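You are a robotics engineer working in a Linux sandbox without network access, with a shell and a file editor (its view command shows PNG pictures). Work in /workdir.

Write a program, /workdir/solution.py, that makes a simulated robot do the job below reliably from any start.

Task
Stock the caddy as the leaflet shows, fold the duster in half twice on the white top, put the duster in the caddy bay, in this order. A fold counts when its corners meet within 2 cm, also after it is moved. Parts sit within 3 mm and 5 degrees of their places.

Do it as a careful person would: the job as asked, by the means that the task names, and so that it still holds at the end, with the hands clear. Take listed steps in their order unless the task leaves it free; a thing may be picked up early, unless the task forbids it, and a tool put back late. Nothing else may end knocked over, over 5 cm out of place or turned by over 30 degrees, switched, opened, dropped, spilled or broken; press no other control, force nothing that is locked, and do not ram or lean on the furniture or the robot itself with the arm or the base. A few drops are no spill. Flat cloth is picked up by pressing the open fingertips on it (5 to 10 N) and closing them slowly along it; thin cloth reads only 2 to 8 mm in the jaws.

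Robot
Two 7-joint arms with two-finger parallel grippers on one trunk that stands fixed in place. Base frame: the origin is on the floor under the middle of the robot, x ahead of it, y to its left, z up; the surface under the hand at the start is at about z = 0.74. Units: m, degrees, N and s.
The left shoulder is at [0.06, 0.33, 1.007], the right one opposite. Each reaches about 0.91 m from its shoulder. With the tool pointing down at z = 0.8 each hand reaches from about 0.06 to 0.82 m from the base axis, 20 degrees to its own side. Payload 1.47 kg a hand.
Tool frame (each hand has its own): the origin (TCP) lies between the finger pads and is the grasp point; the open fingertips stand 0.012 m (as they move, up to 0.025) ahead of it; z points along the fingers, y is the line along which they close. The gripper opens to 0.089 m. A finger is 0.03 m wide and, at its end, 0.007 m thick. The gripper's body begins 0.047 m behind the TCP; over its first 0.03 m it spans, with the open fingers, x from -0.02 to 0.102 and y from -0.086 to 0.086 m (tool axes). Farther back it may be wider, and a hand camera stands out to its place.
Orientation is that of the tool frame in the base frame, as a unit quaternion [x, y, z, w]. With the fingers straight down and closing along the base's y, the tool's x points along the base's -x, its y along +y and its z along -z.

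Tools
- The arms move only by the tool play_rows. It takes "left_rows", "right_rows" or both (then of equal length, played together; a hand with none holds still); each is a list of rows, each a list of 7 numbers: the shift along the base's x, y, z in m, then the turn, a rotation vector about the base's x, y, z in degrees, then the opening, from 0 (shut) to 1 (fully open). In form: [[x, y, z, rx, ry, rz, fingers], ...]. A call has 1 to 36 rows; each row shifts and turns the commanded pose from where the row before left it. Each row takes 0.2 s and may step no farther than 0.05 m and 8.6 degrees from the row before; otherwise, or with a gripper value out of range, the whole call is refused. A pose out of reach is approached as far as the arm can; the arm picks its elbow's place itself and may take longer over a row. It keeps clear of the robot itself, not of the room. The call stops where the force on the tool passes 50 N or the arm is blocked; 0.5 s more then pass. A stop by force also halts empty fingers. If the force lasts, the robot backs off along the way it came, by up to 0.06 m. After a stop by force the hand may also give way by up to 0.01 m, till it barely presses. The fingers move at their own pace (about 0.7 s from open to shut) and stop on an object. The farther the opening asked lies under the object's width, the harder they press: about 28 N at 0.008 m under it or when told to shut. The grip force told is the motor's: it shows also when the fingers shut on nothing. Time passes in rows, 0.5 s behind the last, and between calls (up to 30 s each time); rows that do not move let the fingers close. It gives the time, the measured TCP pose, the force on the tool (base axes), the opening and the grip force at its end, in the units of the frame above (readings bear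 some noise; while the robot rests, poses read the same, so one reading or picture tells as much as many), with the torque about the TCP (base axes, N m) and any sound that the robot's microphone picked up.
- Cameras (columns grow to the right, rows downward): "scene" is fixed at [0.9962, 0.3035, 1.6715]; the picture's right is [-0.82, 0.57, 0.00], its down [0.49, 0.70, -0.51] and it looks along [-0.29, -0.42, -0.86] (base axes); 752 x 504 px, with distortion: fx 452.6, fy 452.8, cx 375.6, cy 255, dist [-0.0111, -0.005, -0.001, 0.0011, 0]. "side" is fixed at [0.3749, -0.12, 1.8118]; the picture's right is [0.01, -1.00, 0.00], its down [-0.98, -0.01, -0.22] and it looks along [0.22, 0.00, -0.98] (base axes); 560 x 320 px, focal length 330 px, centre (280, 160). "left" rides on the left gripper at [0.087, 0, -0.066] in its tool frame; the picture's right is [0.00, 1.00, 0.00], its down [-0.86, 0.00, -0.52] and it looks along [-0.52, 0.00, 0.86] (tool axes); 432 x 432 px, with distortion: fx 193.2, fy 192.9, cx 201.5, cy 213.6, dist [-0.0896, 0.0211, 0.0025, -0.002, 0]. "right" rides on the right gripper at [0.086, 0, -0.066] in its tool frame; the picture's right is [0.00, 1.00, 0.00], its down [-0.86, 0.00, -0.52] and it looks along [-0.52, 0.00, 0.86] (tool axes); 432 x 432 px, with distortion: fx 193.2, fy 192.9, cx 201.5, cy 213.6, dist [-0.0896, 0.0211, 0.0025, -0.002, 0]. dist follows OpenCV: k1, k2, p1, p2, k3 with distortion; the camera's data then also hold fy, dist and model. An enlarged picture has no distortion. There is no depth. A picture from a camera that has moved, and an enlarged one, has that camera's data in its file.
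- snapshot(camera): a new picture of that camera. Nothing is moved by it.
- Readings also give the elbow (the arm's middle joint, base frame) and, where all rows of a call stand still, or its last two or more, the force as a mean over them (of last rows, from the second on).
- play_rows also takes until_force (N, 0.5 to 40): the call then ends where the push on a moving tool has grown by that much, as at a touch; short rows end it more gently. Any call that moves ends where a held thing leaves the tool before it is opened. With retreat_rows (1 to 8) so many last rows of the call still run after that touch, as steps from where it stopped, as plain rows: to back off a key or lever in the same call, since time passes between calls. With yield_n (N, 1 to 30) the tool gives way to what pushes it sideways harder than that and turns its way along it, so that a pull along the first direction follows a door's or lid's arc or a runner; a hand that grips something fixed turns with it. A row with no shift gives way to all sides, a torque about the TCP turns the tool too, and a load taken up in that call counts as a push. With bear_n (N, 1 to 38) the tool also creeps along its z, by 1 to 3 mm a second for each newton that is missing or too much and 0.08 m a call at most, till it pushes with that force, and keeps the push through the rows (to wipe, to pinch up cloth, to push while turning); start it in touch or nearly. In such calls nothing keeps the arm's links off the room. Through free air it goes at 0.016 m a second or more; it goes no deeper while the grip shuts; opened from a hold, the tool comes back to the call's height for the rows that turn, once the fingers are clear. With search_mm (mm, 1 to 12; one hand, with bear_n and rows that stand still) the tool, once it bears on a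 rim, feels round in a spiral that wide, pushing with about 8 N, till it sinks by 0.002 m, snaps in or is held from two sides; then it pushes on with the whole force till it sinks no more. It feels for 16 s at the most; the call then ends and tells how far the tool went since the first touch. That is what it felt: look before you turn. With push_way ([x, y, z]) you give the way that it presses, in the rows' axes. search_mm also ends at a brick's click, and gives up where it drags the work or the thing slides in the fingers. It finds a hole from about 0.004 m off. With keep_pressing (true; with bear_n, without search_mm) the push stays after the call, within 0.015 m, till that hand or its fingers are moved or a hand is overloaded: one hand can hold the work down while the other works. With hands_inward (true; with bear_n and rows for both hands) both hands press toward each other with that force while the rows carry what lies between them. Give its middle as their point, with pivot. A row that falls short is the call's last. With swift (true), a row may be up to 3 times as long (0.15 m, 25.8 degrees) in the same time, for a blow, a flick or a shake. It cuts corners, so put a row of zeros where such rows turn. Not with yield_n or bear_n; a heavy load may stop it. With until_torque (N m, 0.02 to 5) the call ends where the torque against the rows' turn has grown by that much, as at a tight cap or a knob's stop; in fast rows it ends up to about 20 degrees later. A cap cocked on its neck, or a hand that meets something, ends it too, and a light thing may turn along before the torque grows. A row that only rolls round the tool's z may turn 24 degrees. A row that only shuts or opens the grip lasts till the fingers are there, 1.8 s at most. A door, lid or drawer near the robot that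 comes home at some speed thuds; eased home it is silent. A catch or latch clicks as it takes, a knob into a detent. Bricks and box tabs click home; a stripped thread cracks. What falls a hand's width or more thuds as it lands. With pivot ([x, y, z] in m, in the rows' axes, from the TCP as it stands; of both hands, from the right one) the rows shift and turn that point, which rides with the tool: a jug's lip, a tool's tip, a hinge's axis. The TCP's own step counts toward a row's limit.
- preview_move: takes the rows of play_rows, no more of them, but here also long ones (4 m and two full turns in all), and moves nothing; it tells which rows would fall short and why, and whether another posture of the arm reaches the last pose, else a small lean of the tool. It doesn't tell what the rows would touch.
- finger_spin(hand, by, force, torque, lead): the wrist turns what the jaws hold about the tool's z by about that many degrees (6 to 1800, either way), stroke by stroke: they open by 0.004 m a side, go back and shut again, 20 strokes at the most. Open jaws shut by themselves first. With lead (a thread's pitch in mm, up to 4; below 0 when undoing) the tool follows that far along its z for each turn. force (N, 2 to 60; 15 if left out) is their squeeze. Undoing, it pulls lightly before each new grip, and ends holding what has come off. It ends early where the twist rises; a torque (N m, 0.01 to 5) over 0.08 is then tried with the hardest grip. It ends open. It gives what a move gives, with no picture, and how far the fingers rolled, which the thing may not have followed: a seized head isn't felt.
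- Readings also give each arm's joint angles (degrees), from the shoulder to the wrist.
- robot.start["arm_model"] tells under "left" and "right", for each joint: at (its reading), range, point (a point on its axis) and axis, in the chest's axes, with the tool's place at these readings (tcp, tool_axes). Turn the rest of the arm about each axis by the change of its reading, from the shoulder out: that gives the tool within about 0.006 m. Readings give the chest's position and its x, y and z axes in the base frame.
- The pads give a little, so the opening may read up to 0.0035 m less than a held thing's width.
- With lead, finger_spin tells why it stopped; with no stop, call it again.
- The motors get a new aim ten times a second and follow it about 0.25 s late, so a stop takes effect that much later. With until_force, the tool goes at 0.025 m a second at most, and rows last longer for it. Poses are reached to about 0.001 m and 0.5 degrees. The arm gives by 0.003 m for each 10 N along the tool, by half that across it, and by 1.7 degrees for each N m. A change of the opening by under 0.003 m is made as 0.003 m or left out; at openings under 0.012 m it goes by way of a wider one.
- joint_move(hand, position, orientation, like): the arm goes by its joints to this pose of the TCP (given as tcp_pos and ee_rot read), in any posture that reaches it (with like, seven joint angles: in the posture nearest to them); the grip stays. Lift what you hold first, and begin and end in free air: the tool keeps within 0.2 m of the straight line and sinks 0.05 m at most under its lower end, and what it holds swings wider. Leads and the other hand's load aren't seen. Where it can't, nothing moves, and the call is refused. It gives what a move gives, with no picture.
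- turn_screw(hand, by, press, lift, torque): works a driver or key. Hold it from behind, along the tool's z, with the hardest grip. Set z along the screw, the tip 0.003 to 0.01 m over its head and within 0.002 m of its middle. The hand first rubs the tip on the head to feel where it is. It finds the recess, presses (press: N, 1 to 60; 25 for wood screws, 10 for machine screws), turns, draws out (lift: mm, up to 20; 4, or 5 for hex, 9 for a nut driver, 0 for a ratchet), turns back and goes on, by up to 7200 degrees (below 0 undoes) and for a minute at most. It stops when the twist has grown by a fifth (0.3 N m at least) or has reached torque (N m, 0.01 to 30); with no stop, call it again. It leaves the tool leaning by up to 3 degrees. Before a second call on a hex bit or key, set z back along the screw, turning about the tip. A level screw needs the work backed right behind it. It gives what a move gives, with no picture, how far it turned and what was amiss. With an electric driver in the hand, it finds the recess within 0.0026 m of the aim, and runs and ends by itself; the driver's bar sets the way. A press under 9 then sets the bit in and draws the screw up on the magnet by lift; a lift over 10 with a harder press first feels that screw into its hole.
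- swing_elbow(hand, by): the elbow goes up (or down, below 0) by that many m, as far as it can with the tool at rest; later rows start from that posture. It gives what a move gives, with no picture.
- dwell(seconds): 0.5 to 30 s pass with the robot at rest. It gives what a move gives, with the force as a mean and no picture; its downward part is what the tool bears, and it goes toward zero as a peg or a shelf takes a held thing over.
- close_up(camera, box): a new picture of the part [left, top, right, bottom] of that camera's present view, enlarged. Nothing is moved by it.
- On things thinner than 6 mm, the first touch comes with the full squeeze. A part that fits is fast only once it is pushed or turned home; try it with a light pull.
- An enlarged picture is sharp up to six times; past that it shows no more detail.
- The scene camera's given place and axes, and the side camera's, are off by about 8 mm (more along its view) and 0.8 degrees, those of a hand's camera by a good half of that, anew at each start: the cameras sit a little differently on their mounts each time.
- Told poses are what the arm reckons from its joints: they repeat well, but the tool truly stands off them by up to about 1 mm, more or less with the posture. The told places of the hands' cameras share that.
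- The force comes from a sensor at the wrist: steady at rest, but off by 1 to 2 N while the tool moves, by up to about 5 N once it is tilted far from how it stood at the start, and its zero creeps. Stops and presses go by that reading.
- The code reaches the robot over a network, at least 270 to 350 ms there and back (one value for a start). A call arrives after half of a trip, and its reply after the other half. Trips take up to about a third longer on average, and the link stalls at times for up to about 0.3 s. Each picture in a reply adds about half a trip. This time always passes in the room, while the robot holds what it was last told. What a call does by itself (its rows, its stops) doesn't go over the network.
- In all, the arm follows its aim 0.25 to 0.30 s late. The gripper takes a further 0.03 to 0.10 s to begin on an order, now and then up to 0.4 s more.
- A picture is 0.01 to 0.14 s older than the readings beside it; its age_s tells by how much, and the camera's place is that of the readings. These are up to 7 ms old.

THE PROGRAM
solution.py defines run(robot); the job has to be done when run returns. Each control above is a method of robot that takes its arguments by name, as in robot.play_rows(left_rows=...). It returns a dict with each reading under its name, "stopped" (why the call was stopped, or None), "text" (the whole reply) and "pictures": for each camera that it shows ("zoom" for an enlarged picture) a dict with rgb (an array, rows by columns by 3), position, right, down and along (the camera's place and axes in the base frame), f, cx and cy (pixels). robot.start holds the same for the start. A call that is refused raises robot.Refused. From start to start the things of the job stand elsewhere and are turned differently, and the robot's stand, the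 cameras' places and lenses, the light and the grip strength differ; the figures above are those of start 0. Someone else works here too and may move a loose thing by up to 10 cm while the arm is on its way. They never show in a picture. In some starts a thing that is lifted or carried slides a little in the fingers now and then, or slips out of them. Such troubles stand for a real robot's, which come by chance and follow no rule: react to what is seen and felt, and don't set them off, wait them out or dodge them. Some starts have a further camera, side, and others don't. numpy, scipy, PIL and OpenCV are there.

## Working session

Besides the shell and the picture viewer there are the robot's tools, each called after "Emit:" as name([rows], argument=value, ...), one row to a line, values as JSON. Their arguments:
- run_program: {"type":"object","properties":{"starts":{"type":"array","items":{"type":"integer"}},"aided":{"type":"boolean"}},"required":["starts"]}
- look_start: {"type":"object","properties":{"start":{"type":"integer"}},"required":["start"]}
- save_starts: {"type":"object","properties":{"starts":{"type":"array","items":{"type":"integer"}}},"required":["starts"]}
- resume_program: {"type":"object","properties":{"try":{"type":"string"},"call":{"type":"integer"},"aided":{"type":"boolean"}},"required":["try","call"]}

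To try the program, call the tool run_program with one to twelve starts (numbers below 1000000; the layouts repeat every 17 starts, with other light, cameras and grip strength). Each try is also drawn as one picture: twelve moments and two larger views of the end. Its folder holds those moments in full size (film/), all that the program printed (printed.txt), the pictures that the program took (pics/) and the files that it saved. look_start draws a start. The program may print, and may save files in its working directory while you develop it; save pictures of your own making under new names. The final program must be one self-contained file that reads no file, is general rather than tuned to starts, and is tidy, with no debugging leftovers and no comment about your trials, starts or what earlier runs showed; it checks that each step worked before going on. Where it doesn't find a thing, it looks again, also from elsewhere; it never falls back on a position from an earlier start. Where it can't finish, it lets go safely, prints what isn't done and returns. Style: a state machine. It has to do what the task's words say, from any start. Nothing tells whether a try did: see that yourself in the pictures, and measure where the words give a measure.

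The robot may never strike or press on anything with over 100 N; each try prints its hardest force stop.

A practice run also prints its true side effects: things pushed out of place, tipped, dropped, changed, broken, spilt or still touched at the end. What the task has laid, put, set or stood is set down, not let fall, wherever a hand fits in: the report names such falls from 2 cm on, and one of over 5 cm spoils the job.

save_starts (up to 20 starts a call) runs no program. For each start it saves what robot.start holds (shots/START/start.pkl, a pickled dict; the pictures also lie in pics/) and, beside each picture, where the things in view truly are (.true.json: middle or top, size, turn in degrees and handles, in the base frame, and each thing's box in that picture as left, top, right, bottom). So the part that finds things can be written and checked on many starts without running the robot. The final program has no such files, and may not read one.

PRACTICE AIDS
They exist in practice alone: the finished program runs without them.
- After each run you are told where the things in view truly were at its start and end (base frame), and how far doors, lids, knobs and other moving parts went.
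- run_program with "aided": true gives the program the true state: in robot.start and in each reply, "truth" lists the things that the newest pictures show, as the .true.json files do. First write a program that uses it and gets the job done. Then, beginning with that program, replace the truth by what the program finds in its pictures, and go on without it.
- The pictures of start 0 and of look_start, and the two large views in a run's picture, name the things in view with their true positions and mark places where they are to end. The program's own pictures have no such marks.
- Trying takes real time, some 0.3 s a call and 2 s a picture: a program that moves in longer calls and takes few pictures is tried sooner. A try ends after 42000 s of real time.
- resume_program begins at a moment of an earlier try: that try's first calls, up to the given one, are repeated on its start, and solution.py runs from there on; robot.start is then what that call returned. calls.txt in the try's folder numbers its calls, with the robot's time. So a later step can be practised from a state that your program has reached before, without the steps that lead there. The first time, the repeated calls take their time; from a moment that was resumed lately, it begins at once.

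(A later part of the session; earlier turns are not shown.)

Emit:
run_program(starts=[66,67,68,69,70,71,72,73,74,75,76,77], aided=true)

```text
start 66: the program ran to its end; ended at 2113 s after 828 calls; force stops 0; side effects: none; picture: runs/079_start66/film.png
truly, at the start (base frame, m): spare capacitor middle [0.549, -0.18, 0.766], turned -81.0 degrees; spare capacitor middle [0.623, -0.212, 0.766], turned -97.0 degrees; spare capacitor middle [0.572, -0.08, 0.766], turned -71.0 degrees; spare capacitor middle [0.648, -0.065, 0.766], turned -79.0 degrees; spare capacitor middle [0.717, -0.15, 0.766], turned -108.0 degrees; spare bearing middle [0.539, -0.13, 0.745], turned -90.0 degrees; spare bearing middle [0.646, -0.133, 0.745], turned -81.0 degrees; spare bearing middle [0.736, 0.015, 0.745], turned -97.0 degrees; rubber bobbin middle [0.547, -0.019, 0.753], turned -89.0 degrees; rubber bobbin middle [0.784, -0.167, 0.753], turned -115.0 degrees; duster middle [0.671, 0.211, 0.761], its own corners [[0.72, 0.25, 0.741], [0.786, 0.159, 0.742], [0.646, 0.246, 0.792], [0.588, 0.315, 0.744]], 22% lying open; white top top [0.845, -0.065, 0.74], turned -90.0 degrees; caddy bay top [0.649, -0.375, 0.746], turned -90.0 degrees
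truly, at the end (base frame, m): spare capacitor middle [0.86, -0.326, 0.772], turned -88.0 degrees; spare capacitor middle [0.859, -0.279, 0.772], turned -104.0 degrees; spare capacitor middle [0.86, -0.375, 0.772], turned -82.0 degrees; spare capacitor middle [0.859, -0.471, 0.772], turned -93.0 degrees; spare capacitor middle [0.86, -0.423, 0.772], turned -114.0 degrees; spare bearing middle [0.802, -0.327, 0.773], turned -104.0 degrees; spare bearing middle [0.802, -0.278, 0.773], turned -89.0 degrees; spare bearing middle [0.802, -0.375, 0.773], turned -108.0 degrees; rubber bobbin middle [0.801, -0.422, 0.781], turned -106.0 degrees; rubber bobbin middle [0.801, -0.47, 0.781], turned -123.0 degrees; duster middle [0.71, 0.064, 0.744], its own corners [[0.536, 0.197, 0.741], [0.61, -0.114, 0.741], [0.783, -0.045, 0.743], [0.789, 0.203, 0.742]], 72% lying open; white top top [0.845, -0.065, 0.74], turned -90.0 degrees; caddy bay top [0.652, -0.375, 0.746], turned -90.0 degrees; wooden caddy middle [0.713, -0.375, 0.769], turned -90.0 degrees
in bay 774.9
FOLD_TWICE: the fingers did not get hold of both layers
FOLD_ONCE: something slipped out of the fingers
Not done: the duster is not folded twice and in the bay.

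start 67: the program ran to its end; ended at 2401 s after 972 calls; force stops 0; side effects: none; picture: runs/079_start67/film.png
truly, at the start (base frame, m): spare capacitor middle [0.656, -0.096, 0.766], turned -75.0 degrees; spare capacitor middle [0.649, -0.203, 0.766], turned -90.0 degrees; spare capacitor middle [0.693, -0.012, 0.766], turned -108.0 degrees; spare capacitor middle [0.675, 0.042, 0.766], turned -58.0 degrees; spare capacitor middle [0.707, -0.139, 0.766], turned -62.0 degrees; spare bearing middle [0.555, -0.141, 0.745], turned -88.0 degrees; spare bearing middle [0.62, -0.151, 0.745], turned -77.0 degrees; spare bearing middle [0.719, -0.071, 0.745], turned -111.0 degrees; rubber bobbin middle [0.588, -0.086, 0.753], turned -58.0 degrees; rubber bobbin middle [0.81, -0.178, 0.753], turned -115.0 degrees; duster middle [0.671, 0.211, 0.761], its own corners [[0.72, 0.25, 0.741], [0.786, 0.159, 0.742], [0.646, 0.246, 0.792], [0.588, 0.315, 0.744]], 22% lying open; white top top [0.845, -0.065, 0.74], turned -90.0 degrees; caddy bay top [0.649, -0.375, 0.746], turned -90.0 degrees; wooden caddy middle [0.71, -0.375, 0.769], turned -90.0 degrees
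truly, at the end (base frame, m): spare capacitor middle [0.857, -0.327, 0.772], turned -87.0 degrees; spare capacitor middle [0.856, -0.374, 0.772], turned -99.0 degrees; spare capacitor middle [0.857, -0.47, 0.772], turned 117.0 degrees; spare capacitor middle [0.856, -0.278, 0.772], turned -79.0 degrees; spare capacitor middle [0.857, -0.422, 0.772], turned -70.0 degrees; spare bearing middle [0.798, -0.278, 0.773], turned -102.0 degrees; spare bearing middle [0.798, -0.375, 0.773], turned -84.0 degrees; spare bearing middle [0.799, -0.326, 0.773], turned -124.0 degrees; rubber bobbin middle [0.798, -0.47, 0.781], turned -71.0 degrees; rubber bobbin middle [0.798, -0.422, 0.781], turned -122.0 degrees; duster middle [0.654, -0.374, 0.749], its own corners [[0.573, -0.449, 0.747], [0.578, -0.449, 0.753], [0.572, -0.449, 0.749], [0.574, -0.445, 0.749]], 26% lying open; white top top [0.845, -0.065, 0.74], turned -90.0 degrees; caddy bay top [0.649, -0.375, 0.746], turned -90.0 degrees; wooden caddy middle [0.71, -0.375, 0.769], turned -90.0 degrees
STOCK: something slipped out of the fingers
STOCK: a part was no longer where it had been seen
in bay 2385.6
Done: the caddy is stocked and the duster lies folded in its bay.

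start 68: the program ran to its end; ended at 2335 s after 910 calls; force stops 0; side effects: none; picture: runs/079_start68/film.png
truly, at the start (base frame, m): spare capacitor middle [0.53, -0.204, 0.766], turned -77.0 degrees; spare capacitor middle [0.597, -0.179, 0.766], turned -100.0 degrees; spare capacitor middle [0.543, -0.076, 0.766], turned -68.0 degrees; spare capacitor middle [0.641, 0.015, 0.766], turned -92.0 degrees; spare capacitor middle [0.717, -0.109, 0.766], turned -126.0 degrees; spare bearing middle [0.538, -0.142, 0.745], turned -66.0 degrees; spare bearing middle [0.692, -0.05, 0.745], turned -89.0 degrees; spare bearing middle [0.626, -0.114, 0.745], turned -80.0 degrees; rubber bobbin middle [0.56, -0.011, 0.753], turned -83.0 degrees; rubber bobbin middle [0.682, -0.19, 0.753], turned -89.0 degrees; duster middle [0.671, 0.211, 0.761], its own corners [[0.72, 0.25, 0.741], [0.786, 0.159, 0.742], [0.646, 0.246, 0.792], [0.588, 0.315, 0.744]], 22% lying open; white top top [0.845, -0.065, 0.74], turned -90.0 degrees; caddy bay top [0.649, -0.375, 0.746], turned -90.0 degrees; wooden caddy middle [0.71, -0.375, 0.769], turned -90.0 degrees
truly, at the end (base frame, m): spare capacitor middle [0.857, -0.471, 0.772], turned -81.0 degrees; spare capacitor middle [0.857, -0.423, 0.772], turned -104.0 degrees; spare capacitor middle [0.857, -0.375, 0.772], turned -82.0 degrees; spare capacitor middle [0.857, -0.279, 0.772], turned -108.0 degrees; spare capacitor middle [0.858, -0.327, 0.772], turned -135.0 degrees; spare bearing middle [0.799, -0.327, 0.773], turned -77.0 degrees; spare bearing middle [0.799, -0.376, 0.773], turned -104.0 degrees; spare bearing middle [0.799, -0.279, 0.773], turned -91.0 degrees; rubber bobbin middle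 [0.799, -0.422, 0.781], turned -103.0 degrees; rubber bobbin middle [0.799, -0.471, 0.781], turned -97.0 degrees; duster middle [0.738, 0.118, 0.747], its own corners [[0.781, -0.03, 0.752], [0.68, 0.104, 0.771], [0.763, 0.334, 0.751], [0.572, 0.093, 0.741]], 48% lying open; white top top [0.845, -0.065, 0.74], turned -90.0 degrees; caddy bay top [0.65, -0.375, 0.746], turned -90.0 degrees; wooden caddy middle [0.711, -0.375, 0.769], turned -90.0 degrees
OPEN_OUT: something slipped out of the fingers
in bay 1055.9
in bay 1589.2
Not done: the duster is not folded twice and in the bay.

start 69: the program ran to its end; ended at 2084 s after 819 calls; force stops 0; side effects: none; picture: runs/079_start69/film.png
truly, at the start (base frame, m): spare capacitor middle [0.579, -0.215, 0.766], turned -86.0 degrees; spare capacitor middle [0.614, -0.169, 0.766], turned -72.0 degrees; spare capacitor middle [0.562, -0.079, 0.766], turned -84.0 degrees; spare capacitor middle [0.717, 0.067, 0.766], turned -66.0 degrees; spare capacitor middle [0.699, -0.122, 0.766], turned -102.0 degrees; spare bearing middle [0.687, -0.037, 0.745], turned -79.0 degrees; spare bearing middle [0.759, -0.164, 0.745], turned -69.0 degrees; spare bearing middle [0.75, 0.007, 0.745], turned -61.0 degrees; rubber bobbin middle [0.647, 0.057, 0.753], turned -66.0 degrees; rubber bobbin middle [0.703, -0.19, 0.753], turned -94.0 degrees; duster middle [0.671, 0.211, 0.761], its own corners [[0.72, 0.25, 0.741], [0.786, 0.159, 0.742], [0.646, 0.246, 0.792], [0.588, 0.315, 0.744]], 22% lying open; white top top [0.845, -0.065, 0.74], turned -90.0 degrees; caddy bay top [0.649, -0.375, 0.746], turned -90.0 degrees; wooden caddy middle [0.71, -0.375, 0.769], turned -90.0 degrees
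truly, at the end (base frame, m): spare capacitor middle [0.857, -0.327, 0.772], turned -94.0 degrees; spare capacitor middle [0.858, -0.471, 0.772], turned -79.0 degrees; spare capacitor middle [0.857, -0.423, 0.772], turned -95.0 degrees; spare capacitor middle [0.857, -0.279, 0.772], turned -80.0 degrees; spare capacitor middle [0.857, -0.375, 0.772], turned -111.0 degrees; spare bearing middle [0.799, -0.375, 0.773], turned -93.0 degrees; spare bearing middle [0.799, -0.278, 0.773], turned -76.0 degrees; spare bearing middle [0.799, -0.327, 0.773], turned -72.0 degrees; rubber bobbin middle [0.799, -0.47, 0.781], turned -83.0 degrees; rubber bobbin middle [0.799, -0.422, 0.781], turned -105.0 degrees; duster middle [0.632, 0.218, 0.753], its own corners [[0.627, 0.185, 0.746], [0.621, 0.375, 0.761], [0.574, 0.175, 0.741], [0.558, 0.044, 0.755]], 42% lying open; white top top [0.845, -0.065, 0.74], turned -90.0 degrees; caddy bay top [0.65, -0.375, 0.746], turned -90.0 degrees; wooden caddy middle [0.711, -0.375, 0.769], turned -90.0 degrees
FOLD_TWICE: the fingers did not get hold of both layers
FOLD_TWICE: the fingers did not get hold of both layers
Not done: the duster is not folded twice and in the bay.

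start 70: the program ran to its end; ended at 2252 s after 883 calls; force stops 0; side effects: none; picture: runs/079_start70/film.png
truly, at the start (base frame, m): spare capacitor middle [0.63, -0.081, 0.766], turned -117.0 degrees; spare capacitor middle [0.622, -0.154, 0.766], turned -89.0 degrees; spare capacitor middle [0.704, -0.001, 0.766], turned -84.0 degrees; spare capacitor middle [0.651, 0.044, 0.766], turned -57.0 degrees; spare capacitor middle [0.758, -0.216, 0.766], turned -73.0 degrees; spare bearing middle [0.546, -0.13, 0.745], turned -67.0 degrees; spare bearing middle [0.695, -0.066, 0.745], turned -104.0 degrees; spare bearing middle [0.767, -0.116, 0.745], turned -64.0 degrees; rubber bobbin middle [0.574, -0.046, 0.753], turned -102.0 degrees; rubber bobbin middle [0.702, -0.204, 0.753], turned -101.0 degrees; duster middle [0.671, 0.211, 0.761], its own corners [[0.72, 0.25, 0.741], [0.786, 0.159, 0.742], [0.646, 0.246, 0.792], [0.588, 0.315, 0.744]], 22% lying open; white top top [0.845, -0.065, 0.74], turned -90.0 degrees; caddy bay top [0.649, -0.375, 0.746], turned -90.0 degrees
truly, at the end (base frame, m): spare capacitor middle [0.857, -0.471, 0.772], turned -132.0 degrees; spare capacitor middle [0.857, -0.327, 0.772], turned -97.0 degrees; spare capacitor middle [0.857, -0.374, 0.772], turned -97.0 degrees; spare capacitor middle [0.857, -0.422, 0.772], turned -75.0 degrees; spare capacitor middle [0.857, -0.278, 0.772], turned -77.0 degrees; spare bearing middle [0.799, -0.278, 0.773], turned -79.0 degrees; spare bearing middle [0.799, -0.326, 0.773], turned -116.0 degrees; spare bearing middle [0.798, -0.374, 0.773], turned -73.0 degrees; rubber bobbin middle [0.799, -0.423, 0.781], turned -124.0 degrees; rubber bobbin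 middle [0.799, -0.47, 0.781], turned -106.0 degrees; duster middle [0.673, 0.007, 0.743], its own corners [[0.723, 0.172, 0.749], [0.531, 0.16, 0.759], [0.524, -0.162, 0.743], [0.738, -0.141, 0.743]], 79% lying open; white top top [0.845, -0.065, 0.74], turned -90.0 degrees; caddy bay top [0.65, -0.375, 0.746], turned -90.0 degrees; wooden caddy middle [0.711, -0.375, 0.769], turned -90.0 degrees
STOCK: the fingers did not close on the part
in bay 879.0
in bay 1509.3
Not done: the duster is not folded twice and in the bay.

start 71: the program ran to its end; ended at 2181 s after 892 calls; force stops 0; side effects: none; picture: runs/079_start71/film.png
truly, at the start (base frame, m): spare capacitor middle [0.548, -0.193, 0.766], turned -87.0 degrees; spare capacitor middle [0.653, -0.166, 0.766], turned -114.0 degrees; spare capacitor middle [0.678, 0.064, 0.766], turned -128.0 degrees; spare capacitor middle [0.766, -0.102, 0.766], turned -54.0 degrees; spare capacitor middle [0.764, -0.191, 0.766], turned -120.0 degrees; spare bearing middle [0.706, -0.071, 0.745], turned -85.0 degrees; spare bearing middle [0.596, -0.124, 0.745], turned -72.0 degrees; spare bearing middle [0.54, -0.128, 0.745], turned -92.0 degrees; rubber bobbin middle [0.624, -0.019, 0.753], turned -110.0 degrees; rubber bobbin middle [0.822, -0.156, 0.753], turned -71.0 degrees; duster middle [0.671, 0.211, 0.761], its own corners [[0.72, 0.25, 0.741], [0.786, 0.159, 0.742], [0.646, 0.246, 0.792], [0.588, 0.315, 0.744]], 22% lying open; white top top [0.845, -0.065, 0.74], turned -90.0 degrees; caddy bay top [0.649, -0.375, 0.746], turned -90.0 degrees; wooden caddy middle [0.71, -0.375, 0.769], turned -90.0 degrees
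truly, at the end (base frame, m): spare capacitor middle [0.857, -0.374, 0.772], turned -92.0 degrees; spare capacitor middle [0.857, -0.422, 0.772], turned -119.0 degrees; spare capacitor middle [0.857, -0.326, 0.772], turned -146.0 degrees; spare capacitor middle [0.857, -0.47, 0.772], turned -64.0 degrees; spare capacitor middle [0.857, -0.278, 0.772], turned -126.0 degrees; spare bearing middle [0.799, -0.327, 0.773], turned -96.0 degrees; spare bearing middle [0.798, -0.278, 0.773], turned -76.0 degrees; spare bearing middle [0.799, -0.374, 0.773], turned -105.0 degrees; rubber bobbin middle [0.799, -0.422, 0.781], turned -125.0 degrees; rubber bobbin middle [0.799, -0.47, 0.781], turned -78.0 degrees; duster middle [0.78, 0.09, 0.747], its own corners [[0.786, 0.272, 0.741], [0.703, 0.073, 0.741], [0.791, -0.083, 0.741], [0.657, 0.065, 0.741]], 35% lying open; white top top [0.845, -0.065, 0.74], turned -90.0 degrees; caddy bay top [0.65, -0.374, 0.746], turned -90.0 degrees; wooden caddy middle [0.711, -0.374, 0.769], turned -90.0 degrees
FOLD_ONCE: the hands did not get to where the duster is laid
FOLD_TWICE: the fingers did not get hold of both layers
Not done: the duster is not folded twice and in the bay.

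start 72: the program ran to its end; ended at 2153 s after 868 calls; force stops 0; side effects: none; picture: runs/079_start72/film.png
truly, at the start (base frame, m): spare capacitor middle [0.636, -0.142, 0.766], turned -112.0 degrees; spare capacitor middle [0.608, -0.211, 0.766], turned -108.0 degrees; spare capacitor middle [0.57, -0.075, 0.766], turned -87.0 degrees; spare capacitor middle [0.752, -0.113, 0.766], turned -59.0 degrees; spare capacitor middle [0.695, -0.098, 0.766], turned -87.0 degrees; spare bearing middle [0.571, -0.146, 0.745], turned -111.0 degrees; spare bearing middle [0.701, -0.045, 0.745], turned -53.0 degrees; spare bearing middle [0.632, -0.068, 0.745], turned -124.0 degrees; rubber bobbin middle [0.562, 0.015, 0.753], turned -125.0 degrees; rubber bobbin middle [0.689, -0.184, 0.753], turned -107.0 degrees; duster middle [0.671, 0.211, 0.761], its own corners [[0.72, 0.25, 0.741], [0.786, 0.159, 0.742], [0.646, 0.246, 0.792], [0.588, 0.315, 0.744]], 22% lying open; white top top [0.845, -0.065, 0.74], turned -90.0 degrees; caddy bay top [0.649, -0.375, 0.746], turned -90.0 degrees
truly, at the end (base frame, m): spare capacitor middle [0.857, -0.28, 0.772], turned -119.0 degrees; spare capacitor middle [0.857, -0.423, 0.772], turned -116.0 degrees; spare capacitor middle [0.856, -0.471, 0.772], turned -101.0 degrees; spare capacitor middle [0.857, -0.375, 0.772], turned -66.0 degrees; spare capacitor middle [0.857, -0.327, 0.772], turned -98.0 degrees; spare bearing middle [0.798, -0.279, 0.773], turned -121.0 degrees; spare bearing middle [0.799, -0.328, 0.773], turned -68.0 degrees; spare bearing middle [0.799, -0.375, 0.773], turned -136.0 degrees; rubber bobbin middle [0.799, -0.471, 0.781], turned -144.0 degrees; rubber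 bobbin middle [0.799, -0.422, 0.781], turned -113.0 degrees; duster middle [0.672, 0.002, 0.743], its own corners [[0.725, 0.105, 0.745], [0.524, 0.166, 0.741], [0.529, -0.164, 0.742], [0.721, -0.149, 0.743]], 77% lying open; white top top [0.845, -0.065, 0.74], turned -90.0 degrees; caddy bay top [0.65, -0.375, 0.746], turned -90.0 degrees; wooden caddy middle [0.71, -0.375, 0.769], turned -90.0 degrees
STOCK: something slipped out of the fingers
in bay 710.3
Not done: the duster is not folded twice and in the bay.

start 73: the program ran to its end; ended at 2420 s after 956 calls; force stops 0; side effects: none; picture: runs/079_start73/film.png
truly, at the start (base frame, m): spare capacitor middle [0.654, -0.118, 0.766], turned -117.0 degrees; spare capacitor middle [0.648, -0.212, 0.766], turned -85.0 degrees; spare capacitor middle [0.63, -0.054, 0.766], turned -76.0 degrees; spare capacitor middle [0.628, 0.006, 0.766], turned -57.0 degrees; spare capacitor middle [0.737, -0.125, 0.766], turned -104.0 degrees; spare bearing middle [0.551, -0.143, 0.745], turned -98.0 degrees; spare bearing middle [0.732, -0.071, 0.745], turned -122.0 degrees; spare bearing middle [0.752, -0.188, 0.745], turned -77.0 degrees; rubber bobbin middle [0.566, -0.075, 0.753], turned -108.0 degrees; rubber bobbin middle [0.785, -0.1, 0.753], turned -90.0 degrees; duster middle [0.671, 0.211, 0.761], its own corners [[0.72, 0.25, 0.741], [0.786, 0.159, 0.742], [0.646, 0.246, 0.792], [0.588, 0.315, 0.744]], 22% lying open; white top top [0.845, -0.065, 0.74], turned -90.0 degrees; caddy bay top [0.649, -0.375, 0.746], turned -90.0 degrees
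truly, at the end (base frame, m): spare capacitor middle [0.857, -0.327, 0.772], turned -126.0 degrees; spare capacitor middle [0.857, -0.375, 0.772], turned -91.0 degrees; spare capacitor middle [0.857, -0.472, 0.772], turned -86.0 degrees; spare capacitor middle [0.857, -0.279, 0.772], turned -73.0 degrees; spare capacitor middle [0.857, -0.424, 0.772], turned -110.0 degrees; spare bearing middle [0.799, -0.374, 0.773], turned -107.0 degrees; spare bearing middle [0.799, -0.279, 0.773], turned -134.0 degrees; spare bearing middle [0.799, -0.327, 0.773], turned -83.0 degrees; rubber bobbin middle [0.799, -0.471, 0.781], turned -120.0 degrees; rubber bobbin middle [0.799, -0.422, 0.781], turned -99.0 degrees; duster middle [0.766, 0.103, 0.748], its own corners [[0.74, -0.117, 0.744], [0.747, 0.064, 0.742], [0.781, 0.259, 0.753], [0.633, 0.109, 0.741]], 36% lying open; white top top [0.845, -0.065, 0.74], turned -90.0 degrees; caddy bay top [0.65, -0.375, 0.746], turned -90.0 degrees; wooden caddy middle [0.711, -0.375, 0.769], turned -90.0 degrees
STOCK: something slipped out of the fingers
FOLD_TWICE: the duster was no longer where it had been seen
FOLD_TWICE: the duster was no longer where it had been seen
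FOLD_TWICE: the duster was no longer where it had been seen
Not done: the duster is not folded twice and in the bay.

start 74: the program ran to its end; ended at 2340 s after 899 calls; force stops 0; side effects: none; picture: runs/079_start74/film.png
truly, at the start (base frame, m): spare capacitor middle [0.542, -0.207, 0.766], turned -85.0 degrees; spare capacitor middle [0.588, -0.213, 0.766], turned -94.0 degrees; spare capacitor middle [0.668, -0.069, 0.766], turned -91.0 degrees; spare capacitor middle [0.686, 0.042, 0.766], turned -109.0 degrees; spare capacitor middle [0.692, -0.143, 0.766], turned -90.0 degrees; spare bearing middle [0.584, -0.136, 0.745], turned -94.0 degrees; spare bearing middle [0.642, -0.127, 0.745], turned -71.0 degrees; spare bearing middle [0.702, -0.014, 0.745], turned -74.0 degrees; rubber bobbin middle [0.587, -0.027, 0.753], turned -70.0 degrees; rubber bobbin middle [0.656, -0.2, 0.753], turned -76.0 degrees; duster middle [0.671, 0.211, 0.761], its own corners [[0.72, 0.25, 0.741], [0.786, 0.159, 0.742], [0.646, 0.246, 0.792], [0.588, 0.315, 0.744]], 22% lying open; white top top [0.845, -0.065, 0.74], turned -90.0 degrees; caddy bay top [0.649, -0.375, 0.746], turned -90.0 degrees
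truly, at the end (base frame, m): spare capacitor middle [0.857, -0.47, 0.772], turned -96.0 degrees; spare capacitor middle [0.856, -0.326, 0.772], turned -101.0 degrees; spare capacitor middle [0.857, -0.423, 0.772], turned -104.0 degrees; spare capacitor middle [0.857, -0.279, 0.772], turned -126.0 degrees; spare capacitor middle [0.857, -0.375, 0.772], turned -98.0 degrees; spare bearing middle [0.799, -0.278, 0.773], turned -105.0 degrees; spare bearing middle [0.799, -0.327, 0.773], turned -80.0 degrees; spare bearing middle [0.799, -0.374, 0.773], turned -80.0 degrees; rubber bobbin middle [0.798, -0.422, 0.781], turned -85.0 degrees; rubber bobbin middle [0.798, -0.471, 0.781], turned -84.0 degrees; duster middle [0.725, 0.162, 0.746], its own corners [[0.615, 0.141, 0.741], [0.782, 0.383, 0.754], [0.552, 0.155, 0.741], [0.767, -0.053, 0.748]], 55% lying open; white top top [0.845, -0.065, 0.74], turned -90.0 degrees; caddy bay top [0.649, -0.375, 0.746], turned -90.0 degrees; wooden caddy middle [0.71, -0.375, 0.769], turned -90.0 degrees
STOW: the fingers did not get hold of all layers
in bay 1963.7
Not done: the duster is not folded twice and in the bay.

start 75: the program ran to its end; ended at 2278 s after 917 calls; force stops 0; side effects: none; picture: runs/079_start75/film.png
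truly, at the start (base frame, m): spare capacitor middle [0.561, -0.218, 0.766], turned -85.0 degrees; spare capacitor middle [0.648, -0.207, 0.766], turned -61.0 degrees; spare capacitor middle [0.597, -0.07, 0.766], turned -101.0 degrees; spare capacitor middle [0.749, -0.069, 0.766], turned -81.0 degrees; spare capacitor middle [0.76, -0.175, 0.766], turned -119.0 degrees; spare bearing middle [0.576, -0.139, 0.745], turned -58.0 degrees; spare bearing middle [0.647, -0.137, 0.745], turned -109.0 degrees; spare bearing middle [0.698, -0.052, 0.745], turned -93.0 degrees; rubber bobbin middle [0.573, -0.012, 0.753], turned -65.0 degrees; rubber bobbin middle [0.705, -0.163, 0.753], turned -113.0 degrees; duster middle [0.671, 0.211, 0.761], its own corners [[0.72, 0.25, 0.741], [0.786, 0.159, 0.742], [0.646, 0.246, 0.792], [0.588, 0.315, 0.744]], 22% lying open; white top top [0.845, -0.065, 0.74], turned -90.0 degrees; caddy bay top [0.649, -0.375, 0.746], turned -90.0 degrees; wooden caddy middle [0.71, -0.375, 0.769], turned -90.0 degrees
truly, at the end (base frame, m): spare capacitor middle [0.857, -0.472, 0.772], turned -93.0 degrees; spare capacitor middle [0.856, -0.327, 0.772], turned -66.0 degrees; spare capacitor middle [0.855, -0.423, 0.772], turned -111.0 degrees; spare capacitor middle [0.856, -0.28, 0.772], turned -92.0 degrees; spare capacitor middle [0.857, -0.375, 0.772], turned -128.0 degrees; spare bearing middle [0.798, -0.279, 0.773], turned -68.0 degrees; spare bearing middle [0.798, -0.327, 0.773], turned -117.0 degrees; spare bearing middle [0.798, -0.375, 0.773], turned -106.0 degrees; rubber bobbin middle [0.798, -0.423, 0.781], turned -81.0 degrees; rubber bobbin middle [0.798, -0.472, 0.781], turned -122.0 degrees; duster middle [0.711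, 0.013, 0.743], its own corners [[0.631, 0.183, 0.745], [0.632, -0.148, 0.757], [0.643, -0.154, 0.741], [0.644, 0.176, 0.741]], 49% lying open; white top top [0.845, -0.065, 0.74], turned -90.0 degrees; caddy bay top [0.649, -0.375, 0.746], turned -90.0 degrees; wooden caddy middle [0.71, -0.375, 0.769], turned -90.0 degrees
in bay 865.2
FOLD_ONCE: a pose was not reached
FOLD_TWICE: the fingers did not get hold of both layers
FOLD_TWICE: the fingers did not get hold of both layers
Not done: the duster is not folded twice and in the bay.

start 76: the program ran to its end; ended at 1999 s after 786 calls; force stops 0; side effects: none; picture: runs/079_start76/film.png
truly, at the start (base frame, m): spare capacitor middle [0.588, -0.136, 0.766], turned -88.0 degrees; spare capacitor middle [0.623, -0.209, 0.766], turned -94.0 degrees; spare capacitor middle [0.583, -0.075, 0.766], turned -66.0 degrees; spare capacitor middle [0.655, -0.052, 0.766], turned -114.0 degrees; spare capacitor middle [0.739, -0.106, 0.766], turned -76.0 degrees; spare bearing middle [0.534, -0.13, 0.745], turned -76.0 degrees; spare bearing middle [0.717, -0.041, 0.745], turned -115.0 degrees; spare bearing middle [0.748, 0.026, 0.745], turned -65.0 degrees; rubber bobbin middle [0.541, 0.033, 0.753], turned -64.0 degrees; rubber bobbin middle [0.757, -0.169, 0.753], turned -66.0 degrees; duster middle [0.671, 0.211, 0.761], its own corners [[0.72, 0.25, 0.741], [0.786, 0.159, 0.742], [0.646, 0.246, 0.792], [0.588, 0.315, 0.744]], 22% lying open; white top top [0.845, -0.065, 0.74], turned -90.0 degrees; caddy bay top [0.649, -0.375, 0.746], turned -90.0 degrees
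truly, at the end (base frame, m): spare capacitor middle [0.857, -0.278, 0.772], turned -98.0 degrees; spare capacitor middle [0.858, -0.375, 0.772], turned -102.0 degrees; spare capacitor middle [0.858, -0.423, 0.772], turned -77.0 degrees; spare capacitor middle [0.858, -0.471, 0.772], turned -124.0 degrees; spare capacitor middle [0.858, -0.327, 0.772], turned -83.0 degrees; spare bearing middle [0.8, -0.375, 0.773], turned -84.0 degrees; spare bearing middle [0.799, -0.327, 0.773], turned -131.0 degrees; spare bearing middle [0.799, -0.279, 0.773], turned -77.0 degrees; rubber bobbin middle [0.8, -0.47, 0.781], turned -80.0 degrees; rubber bobbin middle [0.799, -0.422, 0.781], turned -75.0 degrees; duster middle [0.674, 0.009, 0.743], its own corners [[0.732, 0.175, 0.743], [0.528, 0.172, 0.741], [0.526, -0.158, 0.741], [0.739, -0.135, 0.742]], 79% lying open; white top top [0.845, -0.065, 0.74], turned -90.0 degrees; caddy bay top [0.65, -0.375, 0.746], turned -90.0 degrees; wooden caddy middle [0.711, -0.375, 0.769], turned -90.0 degrees
STOCK: something slipped out of the fingers
FOLD_TWICE: the duster was no longer where it had been seen
FOLD_ONCE: something slipped out of the fingers
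Not done: the duster is not folded twice and in the bay.

start 77: the program ran to its end; ended at 2145 s after 859 calls; force stops 0; side effects: none; picture: runs/079_start77/film.png
truly, at the start (base frame, m): spare capacitor middle [0.556, -0.219, 0.766], turned -99.0 degrees; spare capacitor middle [0.62, -0.219, 0.766], turned -94.0 degrees; spare capacitor middle [0.706, -0.058, 0.766], turned -105.0 degrees; spare capacitor middle [0.63, -0.08, 0.766], turned -93.0 degrees; spare capacitor middle [0.81, -0.203, 0.766], turned -104.0 degrees; spare bearing middle [0.554, -0.125, 0.745], turned -76.0 degrees; spare bearing middle [0.753, -0.141, 0.745], turned -80.0 degrees; spare bearing middle [0.656, -0.144, 0.745], turned -94.0 degrees; rubber bobbin middle [0.595, -0.02, 0.753], turned -90.0 degrees; rubber bobbin middle [0.685, -0.212, 0.753], turned -97.0 degrees; duster middle [0.671, 0.211, 0.761], its own corners [[0.72, 0.25, 0.741], [0.786, 0.159, 0.742], [0.646, 0.246, 0.792], [0.588, 0.315, 0.744]], 22% lying open; white top top [0.845, -0.065, 0.74], turned -90.0 degrees; caddy bay top [0.649, -0.375, 0.746], turned -90.0 degrees
truly, at the end (base frame, m): spare capacitor middle [0.857, -0.423, 0.772], turned -102.0 degrees; spare capacitor middle [0.857, -0.472, 0.772], turned -100.0 degrees; spare capacitor middle [0.857, -0.327, 0.772], turned -118.0 degrees; spare capacitor middle [0.857, -0.374, 0.772], turned -106.0 degrees; spare capacitor middle [0.857, -0.279, 0.772], turned -109.0 degrees; spare bearing middle [0.799, -0.279, 0.773], turned -88.0 degrees; spare bearing middle [0.799, -0.375, 0.773], turned -89.0 degrees; spare bearing middle [0.799, -0.327, 0.773], turned -102.0 degrees; rubber bobbin middle [0.799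, -0.423, 0.781], turned -105.0 degrees; rubber bobbin middle [0.799, -0.471, 0.781], turned -37.0 degrees; duster middle [0.666, 0.195, 0.755], its own corners [[0.621, 0.327, 0.741], [0.587, 0.161, 0.759], [0.714, 0.189, 0.741], [0.622, 0.082, 0.741]], 25% lying open; white top top [0.845, -0.065, 0.74], turned -90.0 degrees; caddy bay top [0.65, -0.375, 0.746], turned -90.0 degrees; wooden caddy middle [0.71, -0.375, 0.769], turned -90.0 degrees
STOCK: the fingers did not close on the part
in bay 1009.8
Not done: the duster is not folded twice and in the bay.
```

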